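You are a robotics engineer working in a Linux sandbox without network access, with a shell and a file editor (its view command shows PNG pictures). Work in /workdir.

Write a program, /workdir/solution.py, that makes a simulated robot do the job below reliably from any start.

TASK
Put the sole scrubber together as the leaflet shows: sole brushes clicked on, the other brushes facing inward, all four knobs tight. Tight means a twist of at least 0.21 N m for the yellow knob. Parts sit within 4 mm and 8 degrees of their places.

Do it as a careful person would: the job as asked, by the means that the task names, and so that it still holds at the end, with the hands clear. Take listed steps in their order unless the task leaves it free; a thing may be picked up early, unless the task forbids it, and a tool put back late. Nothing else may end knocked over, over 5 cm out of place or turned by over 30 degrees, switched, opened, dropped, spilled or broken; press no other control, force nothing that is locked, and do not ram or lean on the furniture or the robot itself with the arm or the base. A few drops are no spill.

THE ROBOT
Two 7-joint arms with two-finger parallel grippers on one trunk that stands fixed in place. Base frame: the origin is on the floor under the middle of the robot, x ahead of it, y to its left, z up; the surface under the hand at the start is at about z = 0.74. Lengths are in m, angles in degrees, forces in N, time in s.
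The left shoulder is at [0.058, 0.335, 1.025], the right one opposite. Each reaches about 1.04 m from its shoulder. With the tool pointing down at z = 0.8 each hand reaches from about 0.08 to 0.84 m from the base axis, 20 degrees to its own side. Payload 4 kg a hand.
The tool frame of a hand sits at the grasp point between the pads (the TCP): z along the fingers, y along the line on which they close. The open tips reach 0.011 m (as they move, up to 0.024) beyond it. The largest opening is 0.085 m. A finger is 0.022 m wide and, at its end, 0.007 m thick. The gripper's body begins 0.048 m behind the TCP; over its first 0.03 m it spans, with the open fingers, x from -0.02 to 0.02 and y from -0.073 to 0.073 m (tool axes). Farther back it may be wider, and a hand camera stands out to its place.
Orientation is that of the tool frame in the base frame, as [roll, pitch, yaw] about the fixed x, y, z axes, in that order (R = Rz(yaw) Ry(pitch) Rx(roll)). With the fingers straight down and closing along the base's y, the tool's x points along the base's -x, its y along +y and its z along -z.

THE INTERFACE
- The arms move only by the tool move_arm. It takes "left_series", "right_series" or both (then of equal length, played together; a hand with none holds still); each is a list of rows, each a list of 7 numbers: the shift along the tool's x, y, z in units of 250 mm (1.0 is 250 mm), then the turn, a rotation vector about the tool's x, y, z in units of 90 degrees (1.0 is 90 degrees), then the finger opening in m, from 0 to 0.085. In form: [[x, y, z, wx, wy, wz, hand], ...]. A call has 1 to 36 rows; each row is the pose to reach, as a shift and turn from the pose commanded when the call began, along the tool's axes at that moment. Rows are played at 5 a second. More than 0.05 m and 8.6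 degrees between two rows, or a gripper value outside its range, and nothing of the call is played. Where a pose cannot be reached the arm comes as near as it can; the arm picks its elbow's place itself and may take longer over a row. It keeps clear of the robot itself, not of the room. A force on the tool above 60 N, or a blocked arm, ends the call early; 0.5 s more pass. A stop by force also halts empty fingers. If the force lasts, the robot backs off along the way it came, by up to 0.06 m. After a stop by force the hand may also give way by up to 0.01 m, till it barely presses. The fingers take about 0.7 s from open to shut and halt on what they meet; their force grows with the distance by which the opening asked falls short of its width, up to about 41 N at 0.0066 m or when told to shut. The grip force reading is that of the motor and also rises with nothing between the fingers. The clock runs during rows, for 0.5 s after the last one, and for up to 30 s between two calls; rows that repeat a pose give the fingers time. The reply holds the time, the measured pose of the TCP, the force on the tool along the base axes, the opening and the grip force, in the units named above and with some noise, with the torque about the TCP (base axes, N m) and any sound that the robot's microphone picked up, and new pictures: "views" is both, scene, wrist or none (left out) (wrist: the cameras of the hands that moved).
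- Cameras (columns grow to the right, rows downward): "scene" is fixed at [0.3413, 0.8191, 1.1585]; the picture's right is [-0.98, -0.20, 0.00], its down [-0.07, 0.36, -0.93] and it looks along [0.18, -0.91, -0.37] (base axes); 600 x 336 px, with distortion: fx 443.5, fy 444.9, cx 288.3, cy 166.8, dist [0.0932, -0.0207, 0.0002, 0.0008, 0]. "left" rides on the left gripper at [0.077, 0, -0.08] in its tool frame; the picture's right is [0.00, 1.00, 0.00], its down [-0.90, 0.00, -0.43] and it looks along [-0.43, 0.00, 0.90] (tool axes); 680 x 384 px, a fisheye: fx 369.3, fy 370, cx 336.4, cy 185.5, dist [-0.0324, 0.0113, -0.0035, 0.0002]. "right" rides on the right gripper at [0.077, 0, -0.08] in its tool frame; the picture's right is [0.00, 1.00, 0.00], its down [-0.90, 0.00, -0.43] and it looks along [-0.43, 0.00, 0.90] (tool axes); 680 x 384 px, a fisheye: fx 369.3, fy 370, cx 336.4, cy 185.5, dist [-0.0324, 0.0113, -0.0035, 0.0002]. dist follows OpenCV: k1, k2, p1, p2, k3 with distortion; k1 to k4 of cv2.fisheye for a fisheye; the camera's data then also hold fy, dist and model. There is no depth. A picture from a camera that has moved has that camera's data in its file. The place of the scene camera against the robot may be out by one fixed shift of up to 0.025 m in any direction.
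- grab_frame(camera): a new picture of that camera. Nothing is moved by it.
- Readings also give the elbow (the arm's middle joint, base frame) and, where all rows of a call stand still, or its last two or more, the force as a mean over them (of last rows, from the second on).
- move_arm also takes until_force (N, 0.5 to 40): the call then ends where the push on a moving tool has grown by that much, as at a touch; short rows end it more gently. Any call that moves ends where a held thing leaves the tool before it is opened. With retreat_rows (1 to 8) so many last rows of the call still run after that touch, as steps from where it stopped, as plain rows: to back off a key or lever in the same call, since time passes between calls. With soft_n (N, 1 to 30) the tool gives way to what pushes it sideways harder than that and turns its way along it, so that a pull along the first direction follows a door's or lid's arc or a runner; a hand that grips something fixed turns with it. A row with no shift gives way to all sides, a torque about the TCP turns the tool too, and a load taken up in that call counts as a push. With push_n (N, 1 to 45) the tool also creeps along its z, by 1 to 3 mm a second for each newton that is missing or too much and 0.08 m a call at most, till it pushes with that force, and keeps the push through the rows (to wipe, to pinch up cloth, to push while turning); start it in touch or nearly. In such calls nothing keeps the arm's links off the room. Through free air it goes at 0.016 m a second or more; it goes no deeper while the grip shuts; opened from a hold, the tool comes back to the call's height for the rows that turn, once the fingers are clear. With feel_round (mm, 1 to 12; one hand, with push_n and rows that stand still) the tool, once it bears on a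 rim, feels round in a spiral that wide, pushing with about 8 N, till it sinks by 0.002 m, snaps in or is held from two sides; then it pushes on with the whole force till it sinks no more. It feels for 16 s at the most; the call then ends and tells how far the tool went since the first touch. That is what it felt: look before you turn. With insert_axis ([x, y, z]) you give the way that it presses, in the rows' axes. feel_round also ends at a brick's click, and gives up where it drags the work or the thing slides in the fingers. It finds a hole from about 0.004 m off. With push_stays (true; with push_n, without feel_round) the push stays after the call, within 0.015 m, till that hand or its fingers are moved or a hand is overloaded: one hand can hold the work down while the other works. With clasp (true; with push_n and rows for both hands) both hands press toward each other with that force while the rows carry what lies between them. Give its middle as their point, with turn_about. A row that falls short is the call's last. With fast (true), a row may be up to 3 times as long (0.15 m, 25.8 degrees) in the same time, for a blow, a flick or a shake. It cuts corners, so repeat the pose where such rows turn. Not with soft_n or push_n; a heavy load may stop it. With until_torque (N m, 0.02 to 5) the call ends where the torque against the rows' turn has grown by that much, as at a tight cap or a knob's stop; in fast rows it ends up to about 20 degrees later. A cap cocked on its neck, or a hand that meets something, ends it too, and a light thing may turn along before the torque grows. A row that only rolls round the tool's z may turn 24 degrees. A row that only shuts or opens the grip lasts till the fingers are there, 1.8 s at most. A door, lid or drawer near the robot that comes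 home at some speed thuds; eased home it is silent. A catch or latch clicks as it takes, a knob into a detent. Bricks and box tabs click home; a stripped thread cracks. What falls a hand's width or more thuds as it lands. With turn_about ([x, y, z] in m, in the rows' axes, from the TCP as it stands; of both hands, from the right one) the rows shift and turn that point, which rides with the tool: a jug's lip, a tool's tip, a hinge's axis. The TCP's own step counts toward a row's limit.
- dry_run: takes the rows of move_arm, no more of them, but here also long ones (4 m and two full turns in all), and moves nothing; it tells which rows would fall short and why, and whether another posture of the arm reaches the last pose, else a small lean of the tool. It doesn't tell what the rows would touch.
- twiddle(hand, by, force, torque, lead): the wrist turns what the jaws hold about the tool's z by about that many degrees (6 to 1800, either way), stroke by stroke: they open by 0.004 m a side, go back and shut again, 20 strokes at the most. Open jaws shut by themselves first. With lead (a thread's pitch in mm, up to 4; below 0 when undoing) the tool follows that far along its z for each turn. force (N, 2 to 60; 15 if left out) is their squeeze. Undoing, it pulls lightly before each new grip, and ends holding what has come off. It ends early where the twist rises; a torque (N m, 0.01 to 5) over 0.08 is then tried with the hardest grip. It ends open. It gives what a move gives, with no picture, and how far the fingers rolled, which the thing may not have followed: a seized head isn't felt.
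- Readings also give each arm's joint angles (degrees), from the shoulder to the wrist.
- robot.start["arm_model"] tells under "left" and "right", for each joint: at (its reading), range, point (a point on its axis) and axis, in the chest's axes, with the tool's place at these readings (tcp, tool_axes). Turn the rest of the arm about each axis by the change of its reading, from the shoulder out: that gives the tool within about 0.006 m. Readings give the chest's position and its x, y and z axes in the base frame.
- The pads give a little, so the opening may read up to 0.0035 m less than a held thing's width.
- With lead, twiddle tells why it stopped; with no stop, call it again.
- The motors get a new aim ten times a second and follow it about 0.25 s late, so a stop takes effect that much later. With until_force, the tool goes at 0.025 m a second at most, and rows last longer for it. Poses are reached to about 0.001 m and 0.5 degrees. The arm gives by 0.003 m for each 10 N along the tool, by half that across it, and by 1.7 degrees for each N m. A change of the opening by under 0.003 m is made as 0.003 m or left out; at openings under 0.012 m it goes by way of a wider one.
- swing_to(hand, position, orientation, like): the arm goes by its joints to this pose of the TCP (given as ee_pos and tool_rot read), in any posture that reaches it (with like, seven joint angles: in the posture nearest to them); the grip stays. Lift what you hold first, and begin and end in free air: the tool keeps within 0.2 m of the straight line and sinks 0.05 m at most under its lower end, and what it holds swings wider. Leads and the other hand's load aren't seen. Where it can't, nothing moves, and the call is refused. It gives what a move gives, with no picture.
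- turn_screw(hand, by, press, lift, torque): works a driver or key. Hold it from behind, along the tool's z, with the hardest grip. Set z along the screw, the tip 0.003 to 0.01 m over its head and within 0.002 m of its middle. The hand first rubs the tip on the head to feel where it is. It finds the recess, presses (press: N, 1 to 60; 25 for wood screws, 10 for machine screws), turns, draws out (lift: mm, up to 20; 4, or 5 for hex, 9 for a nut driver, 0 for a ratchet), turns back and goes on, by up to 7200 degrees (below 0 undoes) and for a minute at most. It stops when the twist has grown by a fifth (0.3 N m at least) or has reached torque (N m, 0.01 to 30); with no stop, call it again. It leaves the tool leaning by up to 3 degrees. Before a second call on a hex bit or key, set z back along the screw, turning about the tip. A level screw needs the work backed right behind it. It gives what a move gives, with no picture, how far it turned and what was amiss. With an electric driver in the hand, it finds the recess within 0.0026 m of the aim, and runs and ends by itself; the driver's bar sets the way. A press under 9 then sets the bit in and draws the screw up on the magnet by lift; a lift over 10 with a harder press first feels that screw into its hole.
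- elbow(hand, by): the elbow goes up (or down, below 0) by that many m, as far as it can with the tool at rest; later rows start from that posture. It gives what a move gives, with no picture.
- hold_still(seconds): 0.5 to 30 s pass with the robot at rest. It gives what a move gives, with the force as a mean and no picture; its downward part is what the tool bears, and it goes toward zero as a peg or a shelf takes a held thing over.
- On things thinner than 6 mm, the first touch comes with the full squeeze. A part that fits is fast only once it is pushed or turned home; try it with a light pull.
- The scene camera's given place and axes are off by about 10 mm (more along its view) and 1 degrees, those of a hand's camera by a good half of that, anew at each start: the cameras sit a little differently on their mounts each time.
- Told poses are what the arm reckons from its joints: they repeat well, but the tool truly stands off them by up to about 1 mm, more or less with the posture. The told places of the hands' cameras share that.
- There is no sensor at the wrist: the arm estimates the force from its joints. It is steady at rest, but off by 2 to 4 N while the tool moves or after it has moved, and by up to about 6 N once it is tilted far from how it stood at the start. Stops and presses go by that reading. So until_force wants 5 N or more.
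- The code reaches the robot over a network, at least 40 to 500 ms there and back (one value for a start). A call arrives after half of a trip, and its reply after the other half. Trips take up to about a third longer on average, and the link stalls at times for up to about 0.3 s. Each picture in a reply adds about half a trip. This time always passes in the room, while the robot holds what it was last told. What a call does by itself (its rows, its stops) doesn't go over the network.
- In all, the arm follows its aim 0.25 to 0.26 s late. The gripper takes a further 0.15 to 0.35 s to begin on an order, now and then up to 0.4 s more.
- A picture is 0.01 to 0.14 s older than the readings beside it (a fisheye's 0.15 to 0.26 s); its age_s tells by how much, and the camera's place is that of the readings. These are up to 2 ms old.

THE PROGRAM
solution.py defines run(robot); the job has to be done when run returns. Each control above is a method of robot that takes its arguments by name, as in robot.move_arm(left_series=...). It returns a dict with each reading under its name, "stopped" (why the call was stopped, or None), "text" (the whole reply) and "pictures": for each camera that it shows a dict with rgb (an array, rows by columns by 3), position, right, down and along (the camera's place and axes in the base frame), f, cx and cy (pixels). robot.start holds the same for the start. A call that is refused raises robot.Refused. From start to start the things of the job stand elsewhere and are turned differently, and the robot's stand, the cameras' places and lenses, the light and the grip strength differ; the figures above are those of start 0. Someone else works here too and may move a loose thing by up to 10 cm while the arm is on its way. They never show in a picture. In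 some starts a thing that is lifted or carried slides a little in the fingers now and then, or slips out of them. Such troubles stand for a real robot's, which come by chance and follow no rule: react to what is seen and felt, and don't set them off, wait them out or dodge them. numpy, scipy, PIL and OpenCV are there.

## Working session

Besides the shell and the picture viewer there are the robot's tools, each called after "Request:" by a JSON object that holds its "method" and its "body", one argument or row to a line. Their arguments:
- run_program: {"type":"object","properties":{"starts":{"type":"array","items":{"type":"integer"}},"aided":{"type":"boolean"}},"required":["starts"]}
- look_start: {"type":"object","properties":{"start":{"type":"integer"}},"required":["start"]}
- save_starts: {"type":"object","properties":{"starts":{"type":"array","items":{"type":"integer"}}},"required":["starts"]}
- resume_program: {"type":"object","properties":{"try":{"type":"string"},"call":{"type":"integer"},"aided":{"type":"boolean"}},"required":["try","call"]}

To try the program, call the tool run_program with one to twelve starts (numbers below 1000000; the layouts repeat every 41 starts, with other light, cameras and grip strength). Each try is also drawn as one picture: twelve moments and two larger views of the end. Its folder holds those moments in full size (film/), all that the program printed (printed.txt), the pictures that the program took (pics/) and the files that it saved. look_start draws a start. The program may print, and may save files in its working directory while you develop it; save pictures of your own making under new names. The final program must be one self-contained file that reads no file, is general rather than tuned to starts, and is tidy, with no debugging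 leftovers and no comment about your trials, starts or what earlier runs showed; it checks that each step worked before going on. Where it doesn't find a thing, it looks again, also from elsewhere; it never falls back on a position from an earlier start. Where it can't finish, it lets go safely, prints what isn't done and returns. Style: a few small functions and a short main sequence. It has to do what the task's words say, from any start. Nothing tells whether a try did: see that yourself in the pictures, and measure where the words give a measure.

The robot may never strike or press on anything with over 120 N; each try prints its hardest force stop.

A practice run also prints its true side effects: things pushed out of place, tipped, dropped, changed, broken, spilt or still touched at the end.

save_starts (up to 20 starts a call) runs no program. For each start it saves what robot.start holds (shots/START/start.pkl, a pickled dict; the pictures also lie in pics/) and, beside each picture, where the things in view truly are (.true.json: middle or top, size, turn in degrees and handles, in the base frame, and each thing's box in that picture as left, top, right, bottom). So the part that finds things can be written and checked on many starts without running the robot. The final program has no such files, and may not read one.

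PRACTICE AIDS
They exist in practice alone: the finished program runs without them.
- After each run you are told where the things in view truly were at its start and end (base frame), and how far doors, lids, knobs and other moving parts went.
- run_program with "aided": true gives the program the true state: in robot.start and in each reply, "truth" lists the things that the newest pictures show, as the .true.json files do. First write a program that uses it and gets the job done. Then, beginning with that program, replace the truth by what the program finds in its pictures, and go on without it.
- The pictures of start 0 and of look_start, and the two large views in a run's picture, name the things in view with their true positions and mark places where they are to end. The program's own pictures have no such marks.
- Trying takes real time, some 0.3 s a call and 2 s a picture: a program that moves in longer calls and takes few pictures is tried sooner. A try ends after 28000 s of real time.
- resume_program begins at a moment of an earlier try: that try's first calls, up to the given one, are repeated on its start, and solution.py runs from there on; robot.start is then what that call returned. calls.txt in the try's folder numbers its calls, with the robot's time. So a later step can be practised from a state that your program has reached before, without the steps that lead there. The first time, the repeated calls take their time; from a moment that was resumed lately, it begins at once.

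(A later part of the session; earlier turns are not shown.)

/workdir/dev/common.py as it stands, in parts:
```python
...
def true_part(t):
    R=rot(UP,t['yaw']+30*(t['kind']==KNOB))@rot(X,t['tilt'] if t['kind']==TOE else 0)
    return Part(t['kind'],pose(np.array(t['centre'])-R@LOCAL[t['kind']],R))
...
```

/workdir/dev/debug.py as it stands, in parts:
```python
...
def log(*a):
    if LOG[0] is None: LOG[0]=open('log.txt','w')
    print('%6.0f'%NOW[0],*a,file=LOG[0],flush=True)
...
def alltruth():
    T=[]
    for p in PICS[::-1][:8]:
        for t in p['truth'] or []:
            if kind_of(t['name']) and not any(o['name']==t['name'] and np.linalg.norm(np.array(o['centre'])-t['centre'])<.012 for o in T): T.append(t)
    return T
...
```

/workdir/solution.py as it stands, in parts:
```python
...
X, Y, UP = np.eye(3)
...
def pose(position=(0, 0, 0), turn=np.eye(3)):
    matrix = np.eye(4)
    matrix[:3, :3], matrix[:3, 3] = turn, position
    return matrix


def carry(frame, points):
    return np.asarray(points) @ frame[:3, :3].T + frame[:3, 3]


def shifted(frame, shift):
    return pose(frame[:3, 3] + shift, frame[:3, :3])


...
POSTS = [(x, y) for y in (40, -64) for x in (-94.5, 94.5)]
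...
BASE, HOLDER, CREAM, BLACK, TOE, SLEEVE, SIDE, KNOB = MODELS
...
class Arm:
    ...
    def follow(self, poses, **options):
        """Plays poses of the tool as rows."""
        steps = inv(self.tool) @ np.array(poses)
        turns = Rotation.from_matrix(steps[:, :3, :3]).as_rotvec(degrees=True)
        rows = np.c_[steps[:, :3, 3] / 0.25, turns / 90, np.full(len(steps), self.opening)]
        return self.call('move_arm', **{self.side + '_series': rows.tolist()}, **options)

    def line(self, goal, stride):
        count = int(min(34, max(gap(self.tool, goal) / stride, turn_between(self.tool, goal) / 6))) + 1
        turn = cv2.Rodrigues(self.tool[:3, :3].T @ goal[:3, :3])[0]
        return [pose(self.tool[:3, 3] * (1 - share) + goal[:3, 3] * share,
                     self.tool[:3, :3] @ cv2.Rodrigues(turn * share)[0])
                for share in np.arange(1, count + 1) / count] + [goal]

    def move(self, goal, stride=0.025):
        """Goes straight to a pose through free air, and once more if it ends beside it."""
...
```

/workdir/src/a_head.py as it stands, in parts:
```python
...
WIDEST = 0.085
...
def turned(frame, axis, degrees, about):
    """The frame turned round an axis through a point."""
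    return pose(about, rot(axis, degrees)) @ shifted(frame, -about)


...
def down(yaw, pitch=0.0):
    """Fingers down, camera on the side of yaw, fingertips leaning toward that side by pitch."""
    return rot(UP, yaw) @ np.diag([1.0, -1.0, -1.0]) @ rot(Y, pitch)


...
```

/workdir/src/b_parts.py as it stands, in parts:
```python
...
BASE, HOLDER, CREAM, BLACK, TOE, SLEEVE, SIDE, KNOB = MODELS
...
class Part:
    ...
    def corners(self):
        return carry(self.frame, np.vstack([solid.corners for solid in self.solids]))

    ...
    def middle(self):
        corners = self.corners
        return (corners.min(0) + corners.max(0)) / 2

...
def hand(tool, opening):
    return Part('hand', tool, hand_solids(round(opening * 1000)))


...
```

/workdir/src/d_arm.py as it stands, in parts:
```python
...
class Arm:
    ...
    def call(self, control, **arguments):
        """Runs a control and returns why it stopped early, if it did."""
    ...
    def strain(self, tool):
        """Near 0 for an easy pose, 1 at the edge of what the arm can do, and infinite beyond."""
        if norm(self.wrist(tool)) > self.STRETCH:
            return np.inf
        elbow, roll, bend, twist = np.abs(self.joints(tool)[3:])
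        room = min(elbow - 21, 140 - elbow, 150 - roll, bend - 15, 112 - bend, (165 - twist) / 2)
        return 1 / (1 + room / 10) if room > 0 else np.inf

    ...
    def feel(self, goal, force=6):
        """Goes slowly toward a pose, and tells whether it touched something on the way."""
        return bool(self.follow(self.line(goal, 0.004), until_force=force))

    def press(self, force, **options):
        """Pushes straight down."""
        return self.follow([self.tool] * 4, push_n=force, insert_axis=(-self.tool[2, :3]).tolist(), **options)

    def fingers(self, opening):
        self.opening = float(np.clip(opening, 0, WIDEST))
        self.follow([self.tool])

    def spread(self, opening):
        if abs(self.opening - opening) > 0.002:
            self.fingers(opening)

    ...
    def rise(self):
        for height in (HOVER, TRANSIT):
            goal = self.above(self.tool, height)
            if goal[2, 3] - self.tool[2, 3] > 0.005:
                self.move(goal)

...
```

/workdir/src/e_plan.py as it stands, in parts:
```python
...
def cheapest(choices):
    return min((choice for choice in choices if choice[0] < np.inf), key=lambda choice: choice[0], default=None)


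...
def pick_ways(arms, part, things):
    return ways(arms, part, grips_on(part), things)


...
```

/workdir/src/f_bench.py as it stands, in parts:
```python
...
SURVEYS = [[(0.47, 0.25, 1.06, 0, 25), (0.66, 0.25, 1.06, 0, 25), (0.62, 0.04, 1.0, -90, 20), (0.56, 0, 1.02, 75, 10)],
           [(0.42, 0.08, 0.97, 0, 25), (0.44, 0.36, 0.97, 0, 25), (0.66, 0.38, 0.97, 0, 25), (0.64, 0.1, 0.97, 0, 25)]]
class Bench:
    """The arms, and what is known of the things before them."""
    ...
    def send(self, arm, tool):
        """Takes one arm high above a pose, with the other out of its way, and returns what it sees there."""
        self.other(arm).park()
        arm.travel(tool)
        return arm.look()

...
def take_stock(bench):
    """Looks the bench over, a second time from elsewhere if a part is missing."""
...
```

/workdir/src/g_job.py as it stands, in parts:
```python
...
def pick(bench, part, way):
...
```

```bash
cd /workdir && for s in 14 29; do echo "== $s"; awk '/CHOSE knob/{p=1} p' runs/024_start$s/log.txt | grep -vE "look|swing" | sed 's/stopped in row \([0-9]*\) (\(left\|right\) hand): the force on the tool changed.*/TOUCH \1/' | cut -c1-210 | grep -A12 -E "^ *[0-9]+ mount" | grep -vE "^--" | head -60; done
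```

```text
== 14
   869 mount knob
   871 CHECK base moved 0.9 0.3,-0.1,0.0 y0 t0 m0.95/93
   873    #383 move_ r  [0.5736, -0.0343, 0.8865] [180, 0, 3] w 0.0283 F [0, 1, 1]  
   874    #384 move_ r  [0.5737, -0.0343, 0.8863] [180, 0, 3] w 0.0283 F [1, 0, 1]  
   874 INHAND before -0.4,-0.3,-0.7 y0 t-1 m1.00/100 | seen -0.0,-0.3,-0.7 y0 t-1 m0.88/34 0.0 
   874 CHECK base moved 0.5 0.4,-0.6,0.0 y0 t0 m0.89/172
   876    #386 move_ r  [0.5736, -0.0342, 0.8834] [180, 0, 3] w 0.0283 F [-1, 0, 1]  
   876 insert right
   877    #387 move_ r {'until_force': 6} [0.5733, -0.0336, 0.8691] [180, 0, 3] w 0.0283 F [0, 1, 2] TOUCH 6
   885    #388 twidd r {'by': 120} [0.5741, -0.0333, 0.8682] [180, 0, -117] w 0.0437 F [-1, -1, 2]  ['fingers rolled: 120.0', 'strokes: 2']
   886    #389 move_ r  [0.575, -0.0338, 0.8785] [180, 0, -117] w 0.0437 F [0, 0, 2]  
   888    #390 move_ r  [0.5744, -0.0335, 0.9515] [-180, 0, -117] w 0.0437 F [0, 1, 1]  
   888 fill_next_seat
   913 mount knob
   917 CHECK base moved 2.8 0.6,2.2,0.0 y1 t0 m0.67/95
   919    #404 move_ l  [0.563, 0.1569, 0.8862] [180, 0, 4] w 0.0283 F [1, -3, 1]  
   920    #405 move_ l  [0.563, 0.1556, 0.8879] [-180, 0, 4] w 0.0283 F [0, -2, 1]  
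   920 INHAND before -1.1,0.7,-0.4 y-1 t-1 m1.00/100 | seen -0.9,0.7,-0.4 y-1 t-1 m0.85/34 0.0 
   920 CHECK base moved 0.1 0.5,2.2,0.0 y1 t0 m0.75/148
   921    #407 move_ l  [0.5621, 0.1569, 0.8835] [180, 0, 4] w 0.0283 F [-1, -2, 1]  
   921 insert left
   923    #408 move_ l {'until_force': 6} [0.5619, 0.1551, 0.8693] [180, 0, 4] w 0.0283 F [0, -4, 1] TOUCH 6
   931    #409 twidd l {'by': 120} [0.5635, 0.158, 0.8688] [180, 0, -116] w 0.0427 F [0, 0, 0]  ['fingers rolled: 120.0', 'strokes: 2']
   932    #410 move_ l  [0.5636, 0.1577, 0.8792] [180, 0, -116] w 0.0427 F [0, 0, 0]  
   933    #411 move_ l  [0.5633, 0.1577, 0.9517] [180, 0, -116] w 0.0427 F [1, -1, 0]  
   933 fill_next_seat
   954 mount knob
   957 CHECK base moved 0.9 -0.2,2.6,0.0 y0 t0 m0.93/146
   959    #423 move_ l  [0.666, 0.1642, 0.8862] [180, 0, 4] w 0.0283 F [0, 0, 2]  
   960    #424 move_ l  [0.6659, 0.1627, 0.8879] [-180, 0, 3] w 0.0283 F [0, 0, 1]  
   960 INHAND before -1.0,0.8,-2.1 y0 t0 m1.00/100 | seen -2.8,0.7,-2.1 y0 t0 m0.76/34 0.0 
   960 CHECK base moved 0.5 -0.5,2.2,0.0 y0 t0 m0.89/236
   962    #426 move_ l  [0.6662, 0.1632, 0.8824] [180, 0, 4] w 0.0283 F [0, 0, 2]  
   962 insert left
   964    #427 move_ l {'until_force': 6} [0.6657, 0.1613, 0.8669] [180, 0, 3] w 0.0283 F [1, -3, -2] TOUCH 6
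   971    #428 twidd l {'by': 120} [0.6684, 0.1667, 0.873] [180, 0, -116] w 0.0425 F [0, -1, -2]  ['heard: thud', 'fingers rolled: 120.0', 'strokes: 2']
   972    #429 move_ l  [0.6682, 0.1666, 0.8787] [180, 0, -116] w 0.0425 F [0, -1, -2]  
   974    #430 move_ l  [0.6682, 0.1659, 0.9525] [180, 0, -116] w 0.0425 F [0, -1, -1]  
   974 fill_next_seat
== 29
  1026 mount knob
  1030 CHECK base moved 1.1 0.3,-0.7,1.1 y-0 t1 m0.98/90
  1032    #544 move_ r  [0.5968, -0.1331, 0.8866] [180, 0, 2] w 0.0284 F [-1, -2, 1]  
  1033    #545 move_ r  [0.5963, -0.132, 0.8875] [180, 0, 2] w 0.0284 F [-1, -2, 1]  
  1033 INHAND before -0.6,-0.1,-0.3 y-0 t0 m1.00/100 | seen 0.6,-0.1,-0.3 y-0 t0 m1.00/34 0.0 
  1033 CHECK base moved 0.3 0.6,-0.8,1.1 y-0 t1 m0.95/171
  1034    #547 move_ r  [0.597, -0.133, 0.8835] [180, -1, 2] w 0.0284 F [-1, -1, 1]  
  1034 insert right
  1036    #548 move_ r {'until_force': 6} [0.5974, -0.1322, 0.8712] [180, -1, 2] w 0.0284 F [0, -1, 1] TOUCH 6
  1044    #549 twidd r {'by': 120} [0.5963, -0.1324, 0.8709] [-179, 0, -118] w 0.0435 F [-1, -1, 1]  ['fingers rolled: 120.0', 'strokes: 2']
  1044    #550 move_ r  [0.5961, -0.1323, 0.8785] [-179, 0, -118] w 0.0435 F [-2, -1, 0]  
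  1046    #551 move_ r  [0.5964, -0.1332, 0.9523] [-179, 0, -118] w 0.0435 F [-2, 0, 1]  
  1046 fill_next_seat
  1068 mount knob
  1071 CHECK base moved 1.8 -1.1,-0.1,1.1 y-0 t1 m0.55/99
  1072    #565 move_ l  [0.5895, 0.0572, 0.8867] [180, -1, 2] w 0.0284 F [-1, 0, 0]  
  1073    #566 move_ l  [0.5892, 0.0565, 0.8874] [180, 0, 2] w 0.0284 F [-1, -1, 1]  
  1073 INHAND before -0.7,0.4,0.0 y-0 t-1 m1.00/100 | seen -0.8,0.4,0.0 y-0 t-1 m0.94/33 0.0 
  1073 CHECK base moved 0.2 -1.0,-0.3,1.1 y-0 t1 m0.79/126
  1074    #568 move_ l  [0.5891, 0.0562, 0.8835] [180, -1, 2] w 0.0284 F [-1, -2, 1]  
  1074 insert left
  1076    #569 move_ l {'until_force': 6} [0.5893, 0.0555, 0.8695] [179, -1, 2] w 0.0284 F [1, -1, -3] TOUCH 5
  1084    #570 twidd l {'by': 120} [0.5883, 0.0568, 0.8755] [-179, 0, -118] w 0.0429 F [-2, -2, 0]  ['fingers rolled: 120.0', 'strokes: 2']
  1085    #571 move_ l  [0.5873, 0.0574, 0.9527] [-179, 0, -118] w 0.0429 F [2, 0, 0]  
  1085 fill_next_seat
  1085 CHOSE knob [0.51  0.039 0.75 ] right pitch 0 cost 1.1 
  1107 mount knob
  1110 CHECK base moved 1.2 0.1,-0.8,1.1 y-0 t1 m0.94/133
  1112    #585 move_ r  [0.6998, -0.1299, 0.8865] [180, 0, 2] w 0.0284 F [0, 0, 1]  
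  1112    #586 move_ r  [0.7017, -0.1295, 0.8877] [180, 0, 2] w 0.0284 F [0, -1, 1]  
  1112 INHAND before 0.9,0.4,0.2 y0 t-0 m1.00/100 | seen 1.3,0.4,0.2 y0 t-0 m0.97/34 0.0 
  1112 CHECK base moved 0.3 -0.1,-0.8,1.1 y-0 t1 m0.89/237
  1114    #588 move_ r  [0.6998, -0.1291, 0.885] [180, 0, 2] w 0.0284 F [0, -1, 1]  
  1114 insert right
  1115    #589 move_ r {'until_force': 6} [0.7008, -0.1288, 0.8689] [180, 0, 2] w 0.0284 F [1, -1, -1] TOUCH 5
  1123    #590 twidd r {'by': 120} [0.6985, -0.1304, 0.8728] [-179, 0, -118] w 0.0429 F [-2, 0, 0]  ['fingers rolled: 120.0', 'strokes: 2']
  1124    #591 move_ r  [0.6986, -0.1299, 0.8792] [-179, 0, -118] w 0.0429 F [-2, -1, 0]  
  1125    #592 move_ r  [0.6984, -0.131, 0.9524] [-179, 0, -118] w 0.0429 F [-1, -1, 1]  
  1125 fill_next_seat
  1180 mount knob
  1183 CHECK base moved 1.6 -1.2,0.4,1.1 y-0 t1 m0.91/150
  1185    #621 move_ l  [0.6928, 0.06, 0.886] [180, 0, 2] w 0.0289 F [-2, -1, 0]  
  1186    #622 move_ l  [0.6937, 0.0602, 0.8869] [180, 0, 2] w 0.0289 F [-2, -1, 0]  
  1186 INHAND before -2.2,0.1,0.2 y1 t-0 m1.00/100 | seen -1.5,0.1,0.2 y1 t-0 m0.94/35 0.0 
  1186 CHECK base moved 0.5 -1.6,0.1,1.1 y-0 t1 m0.89/229
  1187    #624 move_ l  [0.6932, 0.0604, 0.884] [-180, 0, 2] w 0.0289 F [0, -2, 0]  
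  1187 insert left
  1188    #625 move_ l {'until_force': 6} [0.6928, 0.06, 0.8711] [-180, 0, 2] w 0.0289 F [-3, -1, 1] TOUCH 5
  1196    #626 twidd l {'by': 120} [0.693, 0.0614, 0.871] [-179, 0, -118] w 0.0429 F [-2, 0, -1]  ['fingers rolled: 120.0', 'strokes: 2']
  1197    #627 move_ l  [0.6928, 0.0616, 0.8783] [-179, 0, -118] w 0.0424 F [-1, 0, -1]  
  1199    #628 move_ l  [0.6885, 0.0627, 0.9528] [-179, 0, -118] w 0.0429 F [-1, -2, 1]  
  1199 free_hands
```

```bash
cd /workdir && cat > dev/x.sh <<'EOF'
#!/bin/bash
# x.sh FILE : solution.py = sources + dev wrappers + experiment (which defines exp(robot))
cd /workdir
cat src/[a-y]_*.py dev/common.py dev/debug.py > solution.py
cat $1 >> solution.py
echo "_run=exp" >> solution.py
python3 -m py_compile solution.py
EOF
chmod +x dev/x.sh
cat > dev/e_knob.py <<'EOF'
def tr(arm,name,near):
    p=arm.robot.grab_frame(camera=arm.side); T=[t for t in p['truth'] if name in t['name'] and 'leaflet' not in t['name']]
    return min(T,key=lambda t:norm(np.array(t['centre'])-near))
def exp(robot):
    PICS.clear()
    arm=Arm(robot,'left'); arm.opening=0.019
    base=true_part(dict(tr(arm,'base',arm.tool[:3,3]),kind=BASE))
    post=min((carry(base.frame,np.array([x,y,104])/1000) for x,y in POSTS),key=lambda p:norm(p-arm.tool[:3,3]))
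    k=tr(arm,'knob',arm.tool[:3,3]); off=np.array(k['centre'])-arm.tool[:3,3]
    log('post',post,'knob',k,'off',off)
    top=pose(np.r_[(post-off)[:2],.880],arm.tool[:3,:3])
    for d in [(0,0),(1.2,0),(2,0),(0,3),(-4,0)]:
        g=shifted(top,np.r_[d,0]/1000); log('OFFSET',d)
        arm.move(g); arm.move(g)
        arm.follow(arm.line(shifted(g,-UP*.018),0.001),until_force=6)
        k=tr(arm,'knob',arm.tool[:3,3]); log('knob-post',np.round((k['centre']-post)*1000,1),k['tilt'])
        c=arm.tool
        for v in (X,-X):
            arm.follow(arm.line(shifted(c,v*.004),0.0005),until_force=6)
        arm.follow(arm.line(c,.001))
        k=tr(arm,'knob',arm.tool[:3,3]); log('knob-post',np.round((k['centre']-post)*1000,1),k['tilt'])
        arm.follow(arm.line(shifted(c,UP*.012),0.001),until_force=6)
EOF
dev/x.sh dev/e_knob.py; grep -n "^568 \|^ *568" runs/024_start29/calls.txt | head -3; head -3 runs/024_start29/calls.txt | cut -c1-200; grep -n "#568" runs/024_start29/log.txt
```

```text
568:568 1074.5 s move_arm
1 7.7 s swing_to
2 16.6 s swing_to
3 16.7 s grab_frame
811:  1074    #568 move_ l  [0.5891, 0.0562, 0.8835] [180, -1, 2] w 0.0284 F [-1, -2, 1]  
```

Request:
{"method": "resume_program", "body": {
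  "try": "024_start29",
  "call": 568,
  "aided": true
}}

```text
start 29: the program ran to its end; ended at 1155 s after 47 calls; force stops 0; side effects: sc knob0 is still touched; picture: runs/025_start29/film.png
truly, at the start (base frame, m): scrubber base middle [0.669, -0.034, 0.792], turned -88.0 degrees; red toe brush middle [0.42, 0.191, 0.756], turned -85.0 degrees; blue side brush middle [0.636, -0.203, 0.76], turned -93.0 degrees; blue side brush middle [0.519, -0.346, 0.76], turned -45.0 degrees; spacer sleeve middle [0.46, 0.295, 0.759], turned 5.0 degrees; spacer sleeve middle [0.466, -0.108, 0.759], turned -76.0 degrees; spacer sleeve middle [0.521, -0.225, 0.759], turned -175.0 degrees; spacer sleeve middle [0.636, -0.32, 0.759], turned -175.0 degrees; black sole brush middle [0.74, 0.128, 0.758], turned -99.0 degrees; cream sole brush middle [0.685, 0.282, 0.758], turned -80.0 degrees; black sole brush middle [0.709, 0.198, 0.758], turned -101.0 degrees; yellow knob middle [0.507, 0.242, 0.75], turned 140.0 degrees; yellow knob middle [0.51, 0.038, 0.75], turned 94.0 degrees; yellow knob middle [0.793, -0.21, 0.75], turned 90.0 degrees; yellow knob middle [0.473, -0.185, 0.75], turned 177.0 degrees
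truly, at the end (base frame, m): scrubber base middle [0.657, -0.036, 0.792], turned -88.0 degrees; red toe brush middle [0.74, -0.033, 0.8], turned -88.0 degrees; blue side brush middle [0.642, 0.043, 0.813], turned -88.0 degrees; blue side brush middle [0.647, -0.117, 0.813], turned 92.0 degrees; spacer sleeve middle [0.694, 0.06, 0.774], turned -85.0 degrees; spacer sleeve middle [0.59, 0.055, 0.774], turned -163.0 degrees; spacer sleeve middle [0.7, -0.129, 0.773], turned 96.0 degrees; spacer sleeve middle [0.597, -0.133, 0.774], turned 156.0 degrees; black sole brush middle [0.644, 0.01, 0.772], turned -88.0 degrees; cream sole brush middle [0.645, -0.037, 0.772], turned -88.0 degrees; black sole brush middle [0.647, -0.084, 0.772], turned 92.0 degrees; yellow knob middle [0.589, 0.056, 0.865], turned 122.0 degrees; yellow knob middle [0.51, 0.038, 0.75], turned 94.0 degrees; yellow knob middle [0.793, -0.21, 0.75], turned 90.0 degrees; yellow knob middle [0.597, -0.132, 0.85], turned 122.0 degrees; sole scrubber leaflet middle [0.945, -0.086, 0.873], turned -86.0 degrees
truly, parts that move: brown carton right bottom flap turns from 90 (shut) to 0 (open) degrees: -0 at the start, -0 to -0 on the way, -0 at the end
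```

```bash
cd /workdir && cat > dev/lg.sh <<'EOF'
#!/bin/bash
# lg.sh RUN [width]: log without looks, shortened
cat /workdir/runs/$1*/log.txt | grep -v " look " | sed -e 's/stopped in row \([0-9]*\) (\(left\|right\) hand): the force on the tool changed by as much as was asked; the commanded pose is now the measured one/TOUCH\1/' -e 's/; the commanded pose is now the measured one//' -e "s/{'until_force': \([0-9]*\)}/uf\1/" -e 's/  */ /g' -e 's/move_ //' | cut -c1-${2:-170}
EOF
chmod +x dev/lg.sh; dev/lg.sh 025
```

```text
 0 post [0.5907 0.0562 0.844 ] knob {'name': 'yellow knob', 'centre': [0.59, 0.056, 0.864], 'size': [0.033, 0.029, 0.02], 'yaw': 122.0, 'tilt': 1, 'foot_top_z': [0.854, 0
 0 OFFSET (0, 0)
 1076 #3 l [0.5901, 0.0566, 0.8799] [180, -1, 2] w 0.0284 F [-1, -1, 1] 
 1077 #4 l [0.5901, 0.0565, 0.8802] [180, -1, 2] w 0.0284 F [-2, -1, 1] 
 1080 #5 l uf6 [0.5894, 0.0556, 0.8692] [180, 0, 2] w 0.0284 F [-1, -2, 1] stopped in row 12 (left hand): the force on the tool changed by as much as was asked; the comma
 1080 knob-post [ 0.3 -0.2 6. ] 0
 1082 #7 l uf6 [0.5894, 0.0555, 0.8692] [180, -1, 2] w 0.0284 F [-2, -2, 1] stopped in row 7 (left hand): the force on the tool changed by as much as was asked; the comma
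 1084 #8 l uf6 [0.5893, 0.0555, 0.8691] [180, -1, 2] w 0.0284 F [-1, -2, 1] stopped in row 9 (left hand): the force on the tool changed by as much as was asked; the comma
 1085 #9 l [0.5893, 0.0556, 0.8691] [180, -1, 2] w 0.0284 F [0, -4, 0] 
 1085 knob-post [ 0.3 -0.2 6. ] 0
 1088 #11 l uf6 [0.5892, 0.0568, 0.8818] [179, 0, 2] w 0.0284 F [-1, -2, 0] 
 1088 OFFSET (1.2, 0)
 1089 #12 l [0.5913, 0.0564, 0.8804] [179, -1, 2] w 0.0284 F [-2, -2, 0] 
 1090 #13 l [0.5908, 0.0571, 0.8792] [180, -1, 2] w 0.0284 F [-1, -3, -1] 
 1093 #14 l uf6 [0.5903, 0.056, 0.8717] [180, -1, 2] w 0.0284 F [-2, -2, 0] stopped in row 13 (left hand): the force on the tool changed by as much as was asked; the comm
 1093 knob-post [ 1.3 -0.2 9. ] 0
 1096 #16 l uf6 [0.5955, 0.0579, 0.873] [180, -1, 2] w 0.0284 F [0, -1, 2] 
 1101 #17 l uf6 [0.5885, 0.0554, 0.8705] [180, -1, 2] w 0.0284 F [0, 0, -1] stopped in row 20 (left hand): the force on the tool changed by as much as was asked; the comm
 1102 #18 l [0.5904, 0.0557, 0.8717] [180, -1, 2] w 0.0284 F [0, -1, -1] 
 1102 knob-post [ 1.3 -0.2 9. ] 0
 1106 #20 l uf6 [0.5906, 0.0565, 0.8838] [-180, -1, 2] w 0.0284 F [0, -2, -1] 
 1106 OFFSET (2, 0)
 1106 #21 l [0.5915, 0.0569, 0.8806] [180, -1, 2] w 0.0284 F [-1, -2, -1] 
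 1107 #22 l [0.5917, 0.0559, 0.8793] [180, -1, 2] w 0.0284 F [-1, -2, -1] 
 1111 #23 l uf6 [0.5923, 0.0564, 0.873] [180, -1, 2] w 0.0284 F [-2, -2, 0] stopped in row 13 (left hand): the force on the tool changed by as much as was asked; the comm
 1111 knob-post [ 3.3 -0.2 10. ] 0
 1113 #25 l uf6 [0.5962, 0.0568, 0.8729] [180, -1, 2] w 0.0284 F [-2, -2, -2] 
 1117 #26 l uf6 [0.5885, 0.0565, 0.8728] [180, -1, 2] w 0.0284 F [-1, 0, -1] 
 1119 #27 l [0.5917, 0.0565, 0.873] [180, -1, 2] w 0.0284 F [-1, 0, -1] 
 1119 knob-post [ 2.3 0.8 10. ] 0
 1122 #29 l uf6 [0.5924, 0.0563, 0.8854] [180, -1, 2] w 0.0284 F [-1, 1, 0] 
 1122 OFFSET (0, 3)
 1123 #30 l [0.5903, 0.0593, 0.8798] [180, 0, 2] w 0.0284 F [-1, 1, 1] 
 1124 #31 l [0.5901, 0.0594, 0.8798] [180, -1, 2] w 0.0284 F [-1, 1, 0] 
 1127 #32 l uf6 [0.5897, 0.0597, 0.8727] [180, -1, 2] w 0.0284 F [-1, 0, 2] stopped in row 13 (left hand): the force on the tool changed by as much as was asked; the comm
 1127 knob-post [ 0.3 3.8 10. ] 0
 1130 #34 l uf6 [0.5941, 0.0599, 0.8729] [180, -1, 2] w 0.0284 F [-1, 0, 1] 
 1134 #35 l uf6 [0.5858, 0.0599, 0.8728] [180, -1, 2] w 0.0284 F [0, 1, 0] 
 1136 #36 l [0.5889, 0.0596, 0.8728] [180, -1, 2] w 0.0284 F [-2, 1, 2] 
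 1136 knob-post [-0.7 3.8 10. ] 0
 1139 #38 l uf6 [0.5905, 0.0601, 0.8841] [180, -1, 2] w 0.0284 F [-2, 1, 1] 
 1139 OFFSET (-4, 0)
 1140 #39 l [0.5856, 0.0565, 0.8805] [180, -1, 2] w 0.0284 F [-1, 2, 1] 
 1141 #40 l [0.5853, 0.0562, 0.8795] [180, -1, 2] w 0.0284 F [-1, 2, 1] 
 1144 #41 l uf6 [0.5877, 0.0558, 0.8715] [180, -1, 2] w 0.0284 F [2, 1, 0] stopped in row 15 (left hand): the force on the tool changed by as much as was asked; the comma
 1144 knob-post [-1.7 -0.2 9. ] 1
 1147 #43 l uf6 [0.5893, 0.0559, 0.8705] [180, 0, 2] w 0.0284 F [-1, -1, -2] stopped in row 9 (left hand): the force on the tool changed by as much as was asked; the comm
 1150 #44 l uf6 [0.584, 0.056, 0.8726] [-180, -1, 2] w 0.0284 F [1, -1, 0] 
 1152 #45 l [0.5884, 0.0556, 0.8713] [180, -1, 2] w 0.0284 F [2, 0, -1] 
 1152 knob-post [-0.7 -0.2 8. ] 0
 1155 #47 l uf6 [0.587, 0.0557, 0.8832] [180, -1, 2] w 0.0284 F [0, 1, -1] 
```

```bash
cd /workdir && cat > dev/e_knob.py <<'EOF'
def tr(arm,name,near):
    p=arm.robot.grab_frame(camera=arm.side); T=[t for t in p['truth'] if name in t['name'] and 'leaflet' not in t['name']]
    return min(T,key=lambda t:norm(np.array(t['centre'])-near))
def exp(robot):
    PICS.clear()
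    arm=Arm(robot,'left'); arm.opening=0.019
    base=true_part(dict(tr(arm,'base',arm.tool[:3,3]),kind=BASE))
    post=min((carry(base.frame,np.array([x,y,104])/1000) for x,y in POSTS),key=lambda p:norm(p-arm.tool[:3,3]))
    def show():
        k=tr(arm,'knob',arm.tool[:3,3]); log('knob-post',np.round((k['centre']-post)*1000,1),k['tilt'],k['yaw'],tr(arm,'base',post)['centre'])
    k=tr(arm,'knob',arm.tool[:3,3]); off=np.array(k['centre'])-arm.tool[:3,3]
    top=pose(np.r_[(post-off)[:2],.880],arm.tool[:3,:3])
    for d in [(0,3),(-3,-2)]:
        g=shifted(top,np.r_[d,0]/1000); log('OFFSET',d)
        arm.move(g)
        arm.feel(shifted(g,-UP*.018)); show()
        log(arm.press(8,feel_round=4)); show()
        c=arm.tool
        for v in (X,-X):
            arm.follow(arm.line(shifted(c,v*.004),0.001),until_force=6)
        show()
        if d[0]==0:
            log(arm.press(8,feel_round=4)); show()
            arm.follow(arm.line(shifted(c,UP*.012),0.001),until_force=6)
    for i in range(8):
        s=arm.call('twiddle',hand='left',by=360,force=15,torque=.45,lead=1.25); show()
        if s: break
EOF
dev/x.sh dev/e_knob.py; sed -i 's/the force on the tool changed by as much as was asked; the commanded pose is now the measured one\/TOUCH/the force on the tool changed[^[]*\/TOUCH/' dev/lg.sh
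```

```text
(no output)
```

Request:
{"method": "resume_program", "body": {
  "try": "024_start29",
  "call": 568,
  "aided": true
}}

```text
start 29: the program ran to its end; ended at 1345 s after 49 calls; force stops 0; side effects: none; picture: runs/026_start29/film.png
truly, at the start (base frame, m): scrubber base middle [0.669, -0.034, 0.792], turned -88.0 degrees; red toe brush middle [0.42, 0.191, 0.756], turned -85.0 degrees; blue side brush middle [0.636, -0.203, 0.76], turned -93.0 degrees; blue side brush middle [0.519, -0.346, 0.76], turned -45.0 degrees; spacer sleeve middle [0.46, 0.295, 0.759], turned 5.0 degrees; spacer sleeve middle [0.466, -0.108, 0.759], turned -76.0 degrees; spacer sleeve middle [0.521, -0.225, 0.759], turned -175.0 degrees; spacer sleeve middle [0.636, -0.32, 0.759], turned -175.0 degrees; black sole brush middle [0.74, 0.128, 0.758], turned -99.0 degrees; cream sole brush middle [0.685, 0.282, 0.758], turned -80.0 degrees; black sole brush middle [0.709, 0.198, 0.758], turned -101.0 degrees; yellow knob middle [0.507, 0.242, 0.75], turned 140.0 degrees; yellow knob middle [0.51, 0.038, 0.75], turned 94.0 degrees; yellow knob middle [0.793, -0.21, 0.75], turned 90.0 degrees; yellow knob middle [0.473, -0.185, 0.75], turned 177.0 degrees
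truly, at the end (base frame, m): scrubber base middle [0.657, -0.036, 0.792], turned -88.0 degrees; red toe brush middle [0.74, -0.032, 0.8], turned -88.0 degrees; blue side brush middle [0.642, 0.044, 0.813], turned -88.0 degrees; blue side brush middle [0.647, -0.117, 0.813], turned 92.0 degrees; spacer sleeve middle [0.694, 0.059, 0.773], turned -85.0 degrees; spacer sleeve middle [0.59, 0.055, 0.773], turned -164.0 degrees; spacer sleeve middle [0.7, -0.129, 0.773], turned 96.0 degrees; spacer sleeve middle [0.597, -0.133, 0.774], turned 156.0 degrees; black sole brush middle [0.644, 0.01, 0.772], turned -88.0 degrees; cream sole brush middle [0.645, -0.037, 0.772], turned -88.0 degrees; black sole brush middle [0.647, -0.084, 0.772], turned 92.0 degrees; yellow knob middle [0.59, 0.055, 0.843], turned 45.0 degrees; yellow knob middle [0.51, 0.038, 0.75], turned 94.0 degrees; yellow knob middle [0.793, -0.21, 0.75], turned 90.0 degrees; yellow knob middle [0.597, -0.132, 0.85], turned 122.0 degrees; sole scrubber leaflet middle [0.945, -0.086, 0.873], turned -86.0 degrees
```

```bash
cd /workdir && dev/lg.sh 026 260
```

```text
 0 OFFSET (0, 3)
 1076 #3 l [0.5901, 0.0592, 0.8796] [180, -1, 2] w 0.0284 F [-2, -2, 1] 
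 1077 #4 l uf6 [0.5893, 0.0596, 0.8732] [180, -1, 2] w 0.0284 F [0, 0, 2] TOUCH5
 1077 knob-post [ 0.3 3.8 10. ] 1 122.0 [0.658, -0.036, 0.792]
 1088 #7 l {'push_n': 8, 'feel_round': 4} [0.5888, 0.0554, 0.8689] [-180, -1, 2] w 0.0284 F [-2, -1, 2] stopped in row 4 (left hand): it sank and bears again, or is held from two sides; the commanded pose is now th ['the left tool went since the first touch: [
 1088 stopped in row 4 (left hand): it sank and bears again, or is held from two sides
 1088 knob-post [-0.7 -1.2 6. ] 0 122.0 [0.657, -0.036, 0.792]
 1090 #10 l uf6 [0.5888, 0.0554, 0.8689] [-180, -1, 2] w 0.0284 F [-2, -1, 2] TOUCH4
 1092 #11 l uf6 [0.5888, 0.0554, 0.8689] [-180, -1, 2] w 0.0284 F [-1, -2, 2] TOUCH5
 1092 knob-post [-0.7 -1.2 6. ] 0 122.0 [0.657, -0.036, 0.792]
 1109 #14 l {'push_n': 8, 'feel_round': 4} [0.5887, 0.0555, 0.8685] [180, -2, -2] w 0.0284 F [-2, -4, 9] ['the left tool went since the first touch: [-0.0002, 0.0001, -0.0006]']
 1109 None
 1109 knob-post [-0.7 -1.2 6. ] 0 119.0 [0.657, -0.036, 0.792]
 1111 #17 l uf6 [0.5888, 0.0554, 0.8685] [-180, -1, 0] w 0.0284 F [0, -4, 1] TOUCH9
 1111 OFFSET (-3, -2)
 1112 #18 l [0.5867, 0.0573, 0.8791] [-179, 0, 2] w 0.0284 F [1, -1, 0] 
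 1114 #19 l uf6 [0.5881, 0.0552, 0.8688] [180, -1, 2] w 0.0284 F [2, -1, -2] TOUCH5
 1114 knob-post [-0.7 -1.2 8. ] 0 122.0 [0.657, -0.036, 0.792]
 1131 #22 l {'push_n': 8, 'feel_round': 4} [0.5888, 0.056, 0.8683] [179, 0, 2] w 0.0284 F [-12, -6, 9] ['the left tool went since the first touch: [0.001, 0.0006, 0.0002]']
 1131 None
 1131 knob-post [-0.7 -0.2 7. ] 1 123.0 [0.657, -0.036, 0.792]
 1133 #25 l uf6 [0.589, 0.0557, 0.8685] [179, 0, 2] w 0.0284 F [-1, 0, 0] TOUCH6
 1135 #26 l uf6 [0.5882, 0.0557, 0.8685] [179, 0, 2] w 0.0284 F [1, -1, 0] TOUCH6
 1135 knob-post [-0.7 -0.2 7. ] 1 123.0 [0.657, -0.036, 0.792]
 1158 #29 twidd l {'by': 360} [0.5895, 0.0553, 0.8682] [-179, 0, -177] w 0.0435 F [0, -1, -1] ['fingers rolled: 360.0', 'strokes: 3']
 1158 knob-post [-0.7 -1.2 5. ] 0 122.0 [0.657, -0.036, 0.792]
 1191 #32 twidd l {'by': 360} [0.5892, 0.0543, 0.8675] [-180, -1, -177] w 0.0424 F [-1, 1, 0] ['fingers rolled: 360.0', 'strokes: 3']
 1191 knob-post [-0.7 -1.2 4. ] 0 123.0 [0.657, -0.036, 0.792]
 1224 #35 twidd l {'by': 360} [0.5897, 0.0554, 0.8679] [-180, 0, -177] w 0.0429 F [-1, -1, 0] ['fingers rolled: 360.0', 'strokes: 3']
 1224 knob-post [-0.7 -1.2 3. ] 0 123.0 [0.657, -0.036, 0.792]
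 1256 #38 twidd l {'by': 360} [0.5901, 0.0553, 0.8681] [-180, 0, -178] w 0.044 F [0, -1, -2] ['fingers rolled: 360.0', 'strokes: 3']
 1256 knob-post [-0.7 -1.2 2. ] 0 122.0 [0.657, -0.036, 0.792]
 1288 #41 twidd l {'by': 360} [0.5891, 0.0548, 0.8672] [179, 0, -178] w 0.044 F [0, -2, 1] ['fingers rolled: 360.0', 'strokes: 3']
 1288 knob-post [-0.7 -1.2 0. ] 0 122.0 [0.657, -0.036, 0.792]
 1321 #44 twidd l {'by': 360} [0.5893, 0.0552, 0.8671] [180, 0, -178] w 0.044 F [-2, -2, 1] ['fingers rolled: 360.0', 'strokes: 3']
 1321 knob-post [-0.7 -1.2 -1. ] 0 122.0 [0.657, -0.036, 0.792]
 1345 #47 twidd l {'by': 360} [0.5892, 0.0553, 0.8677] [-179, 0, -15] w 0.044 F [0, -1, -1] the twist at the wrist rose to the torque asked for ['fingers rolled: 68.0', 'strokes: 3']
 1345 knob-post [-0.7 -1.2 -1. ] 0 45.0 [0.657, -0.036, 0.792]
```

```bash
cd /workdir && for d in runs/023* runs/024*; do echo "== $(basename $d)"; awk '/hand_over|mount toe/{p=1} /fill_next_seat|free_hands/{p=0} p' $d/log.txt | grep -E "INHAND|hand_over|mount|push_n|TROUBLE|CHECK toe" | sed 's/  */ /g' | cut -c1-150; done
```

```text
== 023_start0
 229 hand_over left
 238 INHAND before -0.7,-1.1,-0.2 y7 t-3 m1.00/196 | seen -2.0,0.6,0.4 y2 t-3 m0.60/50 6.5 TAKEN
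 242 CHECK toe brush moved 4.3 -1.2,-0.7,-1.8 y-4 t1 m0.92/133
 244 CHECK toe brush moved 0.6 -0.2,-1.2,-1.7 y-3 t1 m0.90/290
 246 CHECK toe brush moved 0.2 -1.0,-1.4,-1.6 y-3 t1 m0.91/399
 257 mount toe brush
 269 INHAND before -1.1,-0.1,-0.4 y0 t-5 m0.91/399 | seen -1.1,-0.2,0.2 y0 t-3 m0.48/98 2.0 
 276 #125 move_ r {'push_n': 8, 'feel_round': 5} [0.646, -0.0431, 0.8418] [-180, 30, -93] w 0.0319 F [0, 0, 0] stopped in row 4 (right hand): it sank 
== 023_start21
 316 mount toe brush
 321 INHAND before -0.9,-1.0,1.2 y-1 t-3 m0.83/242 | seen -0.8,3.7,-11.7 y-1 t-2 m0.37/91 0.3 
== 024_start1
 405 hand_over right
 410 INHAND before 0.4,1.4,-2.2 y-0 t0 m1.00/196 | seen -1.1,2.6,-2.2 y-0 t0 m0.92/50 0.0 
 414 CHECK toe brush moved 9.5 -1.7,-8.2,-4.2 y-1 t1 m0.98/125
 416 CHECK toe brush moved 7.5 -0.5,-0.4,-1.0 y-1 t1 m0.91/245
 417 CHECK toe brush moved 0.6 -0.4,0.1,-0.9 y0 t0 m0.89/343
 428 mount toe brush
 442 INHAND before -1.3,-0.2,-1.0 y-0 t-1 m0.89/343 | seen -1.8,-0.4,-2.5 y-0 t1 m0.93/85 2.0 
== 024_start10
== 024_start11
 521 mount toe brush
 526 INHAND before -0.2,1.7,-0.9 y-0 t-3 m0.93/229 | seen -0.3,0.8,0.7 y-0 t-2 m0.88/50 1.2 
 541 #216 move_ r {'push_n': 8, 'feel_round': 5} [0.7256, -0.0343, 0.8377] [179, -32, 87] w 0.0319 F [-2, 3, 4] stopped in row 4 (right hand): it sank
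== 024_start13
 338 hand_over left
 343 INHAND before 1.8,-1.9,-0.3 y1 t0 m0.97/196 | seen 0.0,-1.5,-1.3 y-0 t0 m1.00/50 2.0 
 348 CHECK toe brush moved 3.9 -2.2,1.4,-2.0 y-2 t1 m0.92/130
 349 CHECK toe brush moved 4.3 -1.1,-1.9,-0.4 y-2 t1 m0.89/262
 351 CHECK toe brush moved 0.8 -0.9,-2.7,-0.2 y-2 t1 m0.89/392
 362 mount toe brush
 375 INHAND before -0.8,-0.4,1.5 y0 t-3 m0.89/392 | seen -0.9,1.4,0.1 y0 t-1 m0.63/117 2.0 TAKEN
== 024_start14
 561 hand_over left
 566 INHAND before -0.5,0.8,-1.3 y0 t-1 m0.99/196 | seen -1.3,0.9,-2.1 y-2 t-1 m0.90/49 2.9 
 570 CHECK toe brush moved 2.3 -0.0,1.9,-2.4 y-3 t2 m0.89/131
 573 CHECK toe brush moved 4.0 0.4,-1.5,-0.8 y-3 t2 m0.86/264
 574 CHECK toe brush moved 0.7 0.2,-1.5,-1.1 y-3 t2 m0.85/395
 586 mount toe brush
 600 INHAND before 0.5,-1.1,0.4 y1 t-3 m0.85/395 | seen 0.3,1.3,-0.3 y1 t0 m0.58/126 2.9 TAKEN
 608 #245 move_ r {'push_n': 8, 'feel_round': 5} [0.7192, 0.0291, 0.8399] [179, 40, -87] w 0.0319 F [-2, 2, 3] stopped in row 4 (right hand): it sank 
== 024_start24
 314 hand_over right
 320 INHAND before -0.2,0.9,-2.3 y0 t1 m1.00/196 | seen -0.6,1.7,-3.4 y-0 t1 m0.96/50 0.9 
 325 CHECK toe brush moved 5.3 -2.9,-4.9,-4.2 y2 t1 m0.88/129
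 328 CHECK toe brush moved 6.4 -1.8,0.9,-1.1 y1 t0 m0.82/263
 330 CHECK toe brush moved 0.2 -1.6,1.0,-0.9 y1 t0 m0.81/390
 342 mount toe brush
 356 INHAND before -1.8,-2.9,1.5 y0 t-1 m0.81/390 | seen -2.0,0.4,2.6 y0 t3 m0.84/117 3.6 TAKEN
 366 #136 move_ l {'push_n': 8, 'feel_round': 5} [0.6548, 0.0408, 0.8405] [178, 42, 93] w 0.032 F [-1, 0, 1] stopped in row 4 (left hand): it sank and
== 024_start29
 686 hand_over right
 689 INHAND before 0.3,1.3,-1.6 y-1 t0 m1.00/196 | seen 0.4,1.7,-1.9 y-1 t0 m1.00/49 0.2 
 693 CHECK toe brush moved 6.5 -2.8,-5.6,-2.8 y3 t2 m0.87/119
 695 CHECK toe brush moved 9.6 -1.6,1.1,1.1 y5 t4 m0.86/245
 696 CHECK toe brush moved 1.1 -1.8,1.6,0.6 y5 t3 m0.77/399
 707 mount toe brush
 721 INHAND before 0.1,1.2,3.5 y0 t-4 m0.77/399 | seen 0.2,-1.5,2.0 y0 t-0 m0.62/113 4.2 TAKEN
== 024_start3
 292 hand_over left
 296 INHAND before -1.4,-1.0,-2.4 y-0 t0 m1.00/196 | seen -1.0,-1.2,-2.2 y-0 t0 m0.86/59 0.1 
 300 CHECK toe brush moved 4.3 -1.4,2.3,-0.1 y-2 t2 m0.90/129
 302 CHECK toe brush moved 4.3 -0.7,-1.0,0.6 y-3 t2 m0.88/261
 304 CHECK toe brush moved 1.0 -0.6,-1.9,0.8 y-3 t2 m0.88/393
 315 mount toe brush
 328 INHAND before -0.7,-0.5,2.2 y0 t-3 m0.88/393 | seen -0.7,-0.1,1.0 y0 t-2 m0.68/110 0.6 
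 335 #143 move_ r {'push_n': 8, 'feel_round': 5} [0.7106, -0.0597, 0.8436] [-180, 29, -90] w 0.032 F [-2, -1, 1] stopped in row 4 (right hand): it san
== 024_start5
 686 mount toe brush
 693 INHAND before -0.2,0.3,2.1 y-1 t-7 m0.82/255 | seen -0.3,-3.9,0.4 y-1 t-3 m0.46/105 4.1 
 713 #308 move_ l {'push_n': 8, 'feel_round': 5} [0.7385, 0.0424, 0.8517] [-180, 31, 89] w 0.032 F [-4, 1, 9] ['the left tool went since the first tou
 715 INHAND before -1.0,2.3,1.7 y-0 t-12 m0.82/255 | seen -1.0,-2.0,0.9 y-0 t-4 m0.48/105 7.6 
 736 #314 move_ l {'push_n': 8, 'feel_round': 5} [0.7372, 0.0461, 0.8502] [179, 31, 89] w 0.032 F [-5, -1, 10] ['the left tool went since the first to
 738 INHAND before -1.3,3.7,1.6 y-0 t-14 m0.82/255 | seen -1.3,-1.1,1.1 y-1 t-5 m0.58/101 10.2 TAKEN
 754 #320 move_ l {'push_n': 8, 'feel_round': 5} [0.7351, 0.0384, 0.8453] [178, 18, 89] w 0.032 F [-1, 0, 1] stopped in row 4 (left hand): it sank and
== 024_start9
 250 hand_over left
 250 TROUBLE swing_to was refused: it found no way there; nothing moved
 390 hand_over left
 395 INHAND before 1.6,-1.6,-1.3 y-180 t-76 m1.00/196 | seen 1.3,0.9,0.9 y180 t-76 m0.56/59 0.2 TAKEN
 400 TROUBLE the toe brush is not where it was
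 400 CHECK toe brush moved 10.4 1.0,-10.5,3.4 y-175 t-76 m0.30/135
 547 hand_over left
 554 INHAND before 1.3,-1.4,-0.5 y-0 t0 m1.00/196 | seen 2.0,-2.2,-0.4 y-0 t0 m0.82/60 0.2 
 559 CHECK toe brush moved 5.8 -1.0,3.1,-4.4 y-2 t1 m0.67/128
 562 CHECK toe brush moved 5.6 -0.5,-0.7,-1.9 y-3 t2 m0.73/262
 564 CHECK toe brush moved 0.3 -0.2,-1.1,-1.9 y-3 t2 m0.73/392
 576 mount toe brush
 594 INHAND before -0.3,1.8,1.0 y0 t-2 m0.73/392 | seen -0.7,12.5,-2.8 y0 t3 m0.35/120 4.8 
```

```bash
cd /workdir && for d in runs/023* runs/024*; do echo "== $(basename $d)"; awk '/ mount /{k=$3} /INHAND/{ if (k!="toe") print k, $0}' $d/log.txt | sed 's/  */ /g' | python3 -c "
import sys,re
for l in sys.stdin:
    m=re.search(r'before (\S+),(\S+),(\S+) y(\S+) t(\S+)',l)
    v=[abs(float(x)) for x in m.groups()]
    if max(v[:3])>2 or v[4]>2 or 'TAKEN' in l: print(l.strip()[:140])
"; done
```

```text
== 023_start0
black 190 INHAND before -2.2,1.0,4.3 y0 t0 m0.93/214 | seen -1.9,1.0,4.3 y0 t0 m0.31/65 0.0
black 238 INHAND before -0.7,-1.1,-0.2 y7 t-3 m1.00/196 | seen -2.0,0.6,0.4 y2 t-3 m0.60/50 6.5 TAKEN
sleeve 316 INHAND before 0.4,3.7,0.1 y0 t0 m1.00/24 | seen None None
sleeve 396 INHAND before 0.4,-0.9,2.4 y0 t-1 m1.00/24 | seen None None
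== 023_start21
== 024_start1
black 410 INHAND before 0.4,1.4,-2.2 y-0 t0 m1.00/196 | seen -1.1,2.6,-2.2 y-0 t0 m0.92/50 0.0
side 689 INHAND before -1.4,0.2,6.3 y0 t0 m0.95/431 | seen -1.6,0.8,6.1 y0 t0 m0.67/111 0.0
knob 766 INHAND before -1.2,0.4,-3.9 y0 t0 m1.00/100 | seen -1.8,1.8,-3.9 y0 t0 m0.74/34 0.0
knob 856 INHAND before -1.5,0.5,-4.1 y-0 t0 m0.99/100 | seen -2.0,1.7,-4.1 y-0 t0 m0.74/34 0.0
== 024_start10
== 024_start11
cream 193 INHAND before 3.1,-1.0,0.4 y-0 t0 m0.87/231 | seen 1.3,-0.9,0.1 y-0 t0 m0.51/37 0.0
== 024_start13
== 024_start14
cream 226 INHAND before 0.2,0.3,2.8 y0 t-3 m0.91/199 | seen 0.4,0.3,2.9 y0 t-3 m0.86/70 0.0
cream 249 INHAND before 0.4,0.8,2.2 y0 t0 m0.91/199 | seen -0.2,0.7,2.1 y0 t0 m0.57/68 0.0
sleeve 777 INHAND before 0.5,1.7,2.3 y0 t0 m1.00/24 | seen None None
knob 960 INHAND before -1.0,0.8,-2.1 y0 t0 m1.00/100 | seen -2.8,0.7,-2.1 y0 t0 m0.76/34 0.0
== 024_start24
black 177 INHAND before -2.5,-0.7,3.4 y-0 t-2 m0.90/190 | seen 0.2,-0.5,2.9 y-0 t-2 m0.32/53 0.0
black 320 INHAND before -0.2,0.9,-2.3 y0 t1 m1.00/196 | seen -0.6,1.7,-3.4 y-0 t1 m0.96/50 0.9
sleeve 501 INHAND before -1.2,0.1,4.8 y0 t-1 m1.00/24 | seen None None
== 024_start29
black 583 INHAND before 9.8,0.2,0.4 y-0 t0 m0.85/231 | seen 1.2,-0.1,1.9 y-0 t0 m0.65/63 0.0 TAKEN
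side 928 INHAND before -0.1,-0.0,0.2 y0 t0 m0.92/440 | seen 2.3,0.0,0.2 y0 t0 m0.71/110 0.0 TAKEN
knob 1186 INHAND before -2.2,0.1,0.2 y1 t-0 m1.00/100 | seen -1.5,0.1,0.2 y1 t-0 m0.94/35 0.0
== 024_start3
black 296 INHAND before -1.4,-1.0,-2.4 y-0 t0 m1.00/196 | seen -1.0,-1.2,-2.2 y-0 t0 m0.86/59 0.1
knob 771 INHAND before -1.7,-0.4,-0.1 y-0 t-1 m1.00/100 | seen 0.4,-0.4,-0.1 y-0 t-1 m0.97/34 0.0 TAKEN
== 024_start5
== 024_start9
cream 130 INHAND before 2.1,0.1,-0.2 y-0 t0 m0.91/198 | seen 1.7,0.1,-0.3 y-0 t0 m0.24/55 0.0
black 395 INHAND before 1.6,-1.6,-1.3 y-180 t-76 m1.00/196 | seen 1.3,0.9,0.9 y180 t-76 m0.56/59 0.2 TAKEN
```

```bash
cd /workdir
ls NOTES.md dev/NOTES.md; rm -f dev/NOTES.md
cat > dev/e_drop.py <<'EOF'
def exp(robot):
    bench=Bench(robot); take_stock(bench)
    rng=np.random.default_rng(int(abs(bench.base.middle[1])*1e5))
    for kind in (SLEEVE,KNOB,KNOB,SIDE,CREAM,BLACK,TOE,SLEEVE):
        try:
            parts=[p for p in bench.loose if p.kind==kind and not getattr(p,'gone',0)]
            rng.shuffle(parts)
            for part in parts:
                way=cheapest(pick_ways(bench.arms,part,bench.things))
                if way: break
            if not way: continue
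            part.gone=1; arm=way.arm; home=part.middle
            pick(bench,part,way)
            for i in range(20):
                axis=X if kind in (SIDE,CREAM,BLACK) else rng.normal(size=3)*(1,1,0)
                if kind in (SIDE,CREAM,BLACK): axis=arm.tool[:3,0]
                g=turned(arm.tool,axis,rng.uniform(35,75)*rng.choice([-1,1]),arm.part.middle)
                g=shifted(g,home-arm.part.middle+UP*.14)
                if arm.strain(g)<1 and hand(g,.085).corners[:,2].min()>.85: arm.move(g); break
            arm.part=None; arm.fingers(WIDEST); part.frame=way.frame
            arm.rise()
        except Trouble as t:
            for arm in bench.arms: arm.part=None; arm.fingers(WIDEST); arm.rise()
    log('MESS')
    for stations in SURVEYS:
        for arm in bench.arms:
            arm.spread(WIDEST)
            for x,y,z,yaw,pitch in stations: bench.send(arm,pose((x,y*arm.sign,z),down(yaw*arm.sign,pitch)))
    log(*['\n ODD %s %s yaw %s tilt %s size %s'%(t['name'],t['centre'],t['yaw'],t['tilt'],t['size']) for t in alltruth() if t['tilt']>8])
EOF
dev/x.sh dev/e_drop.py
```

```text
NOTES.md
dev/NOTES.md
```

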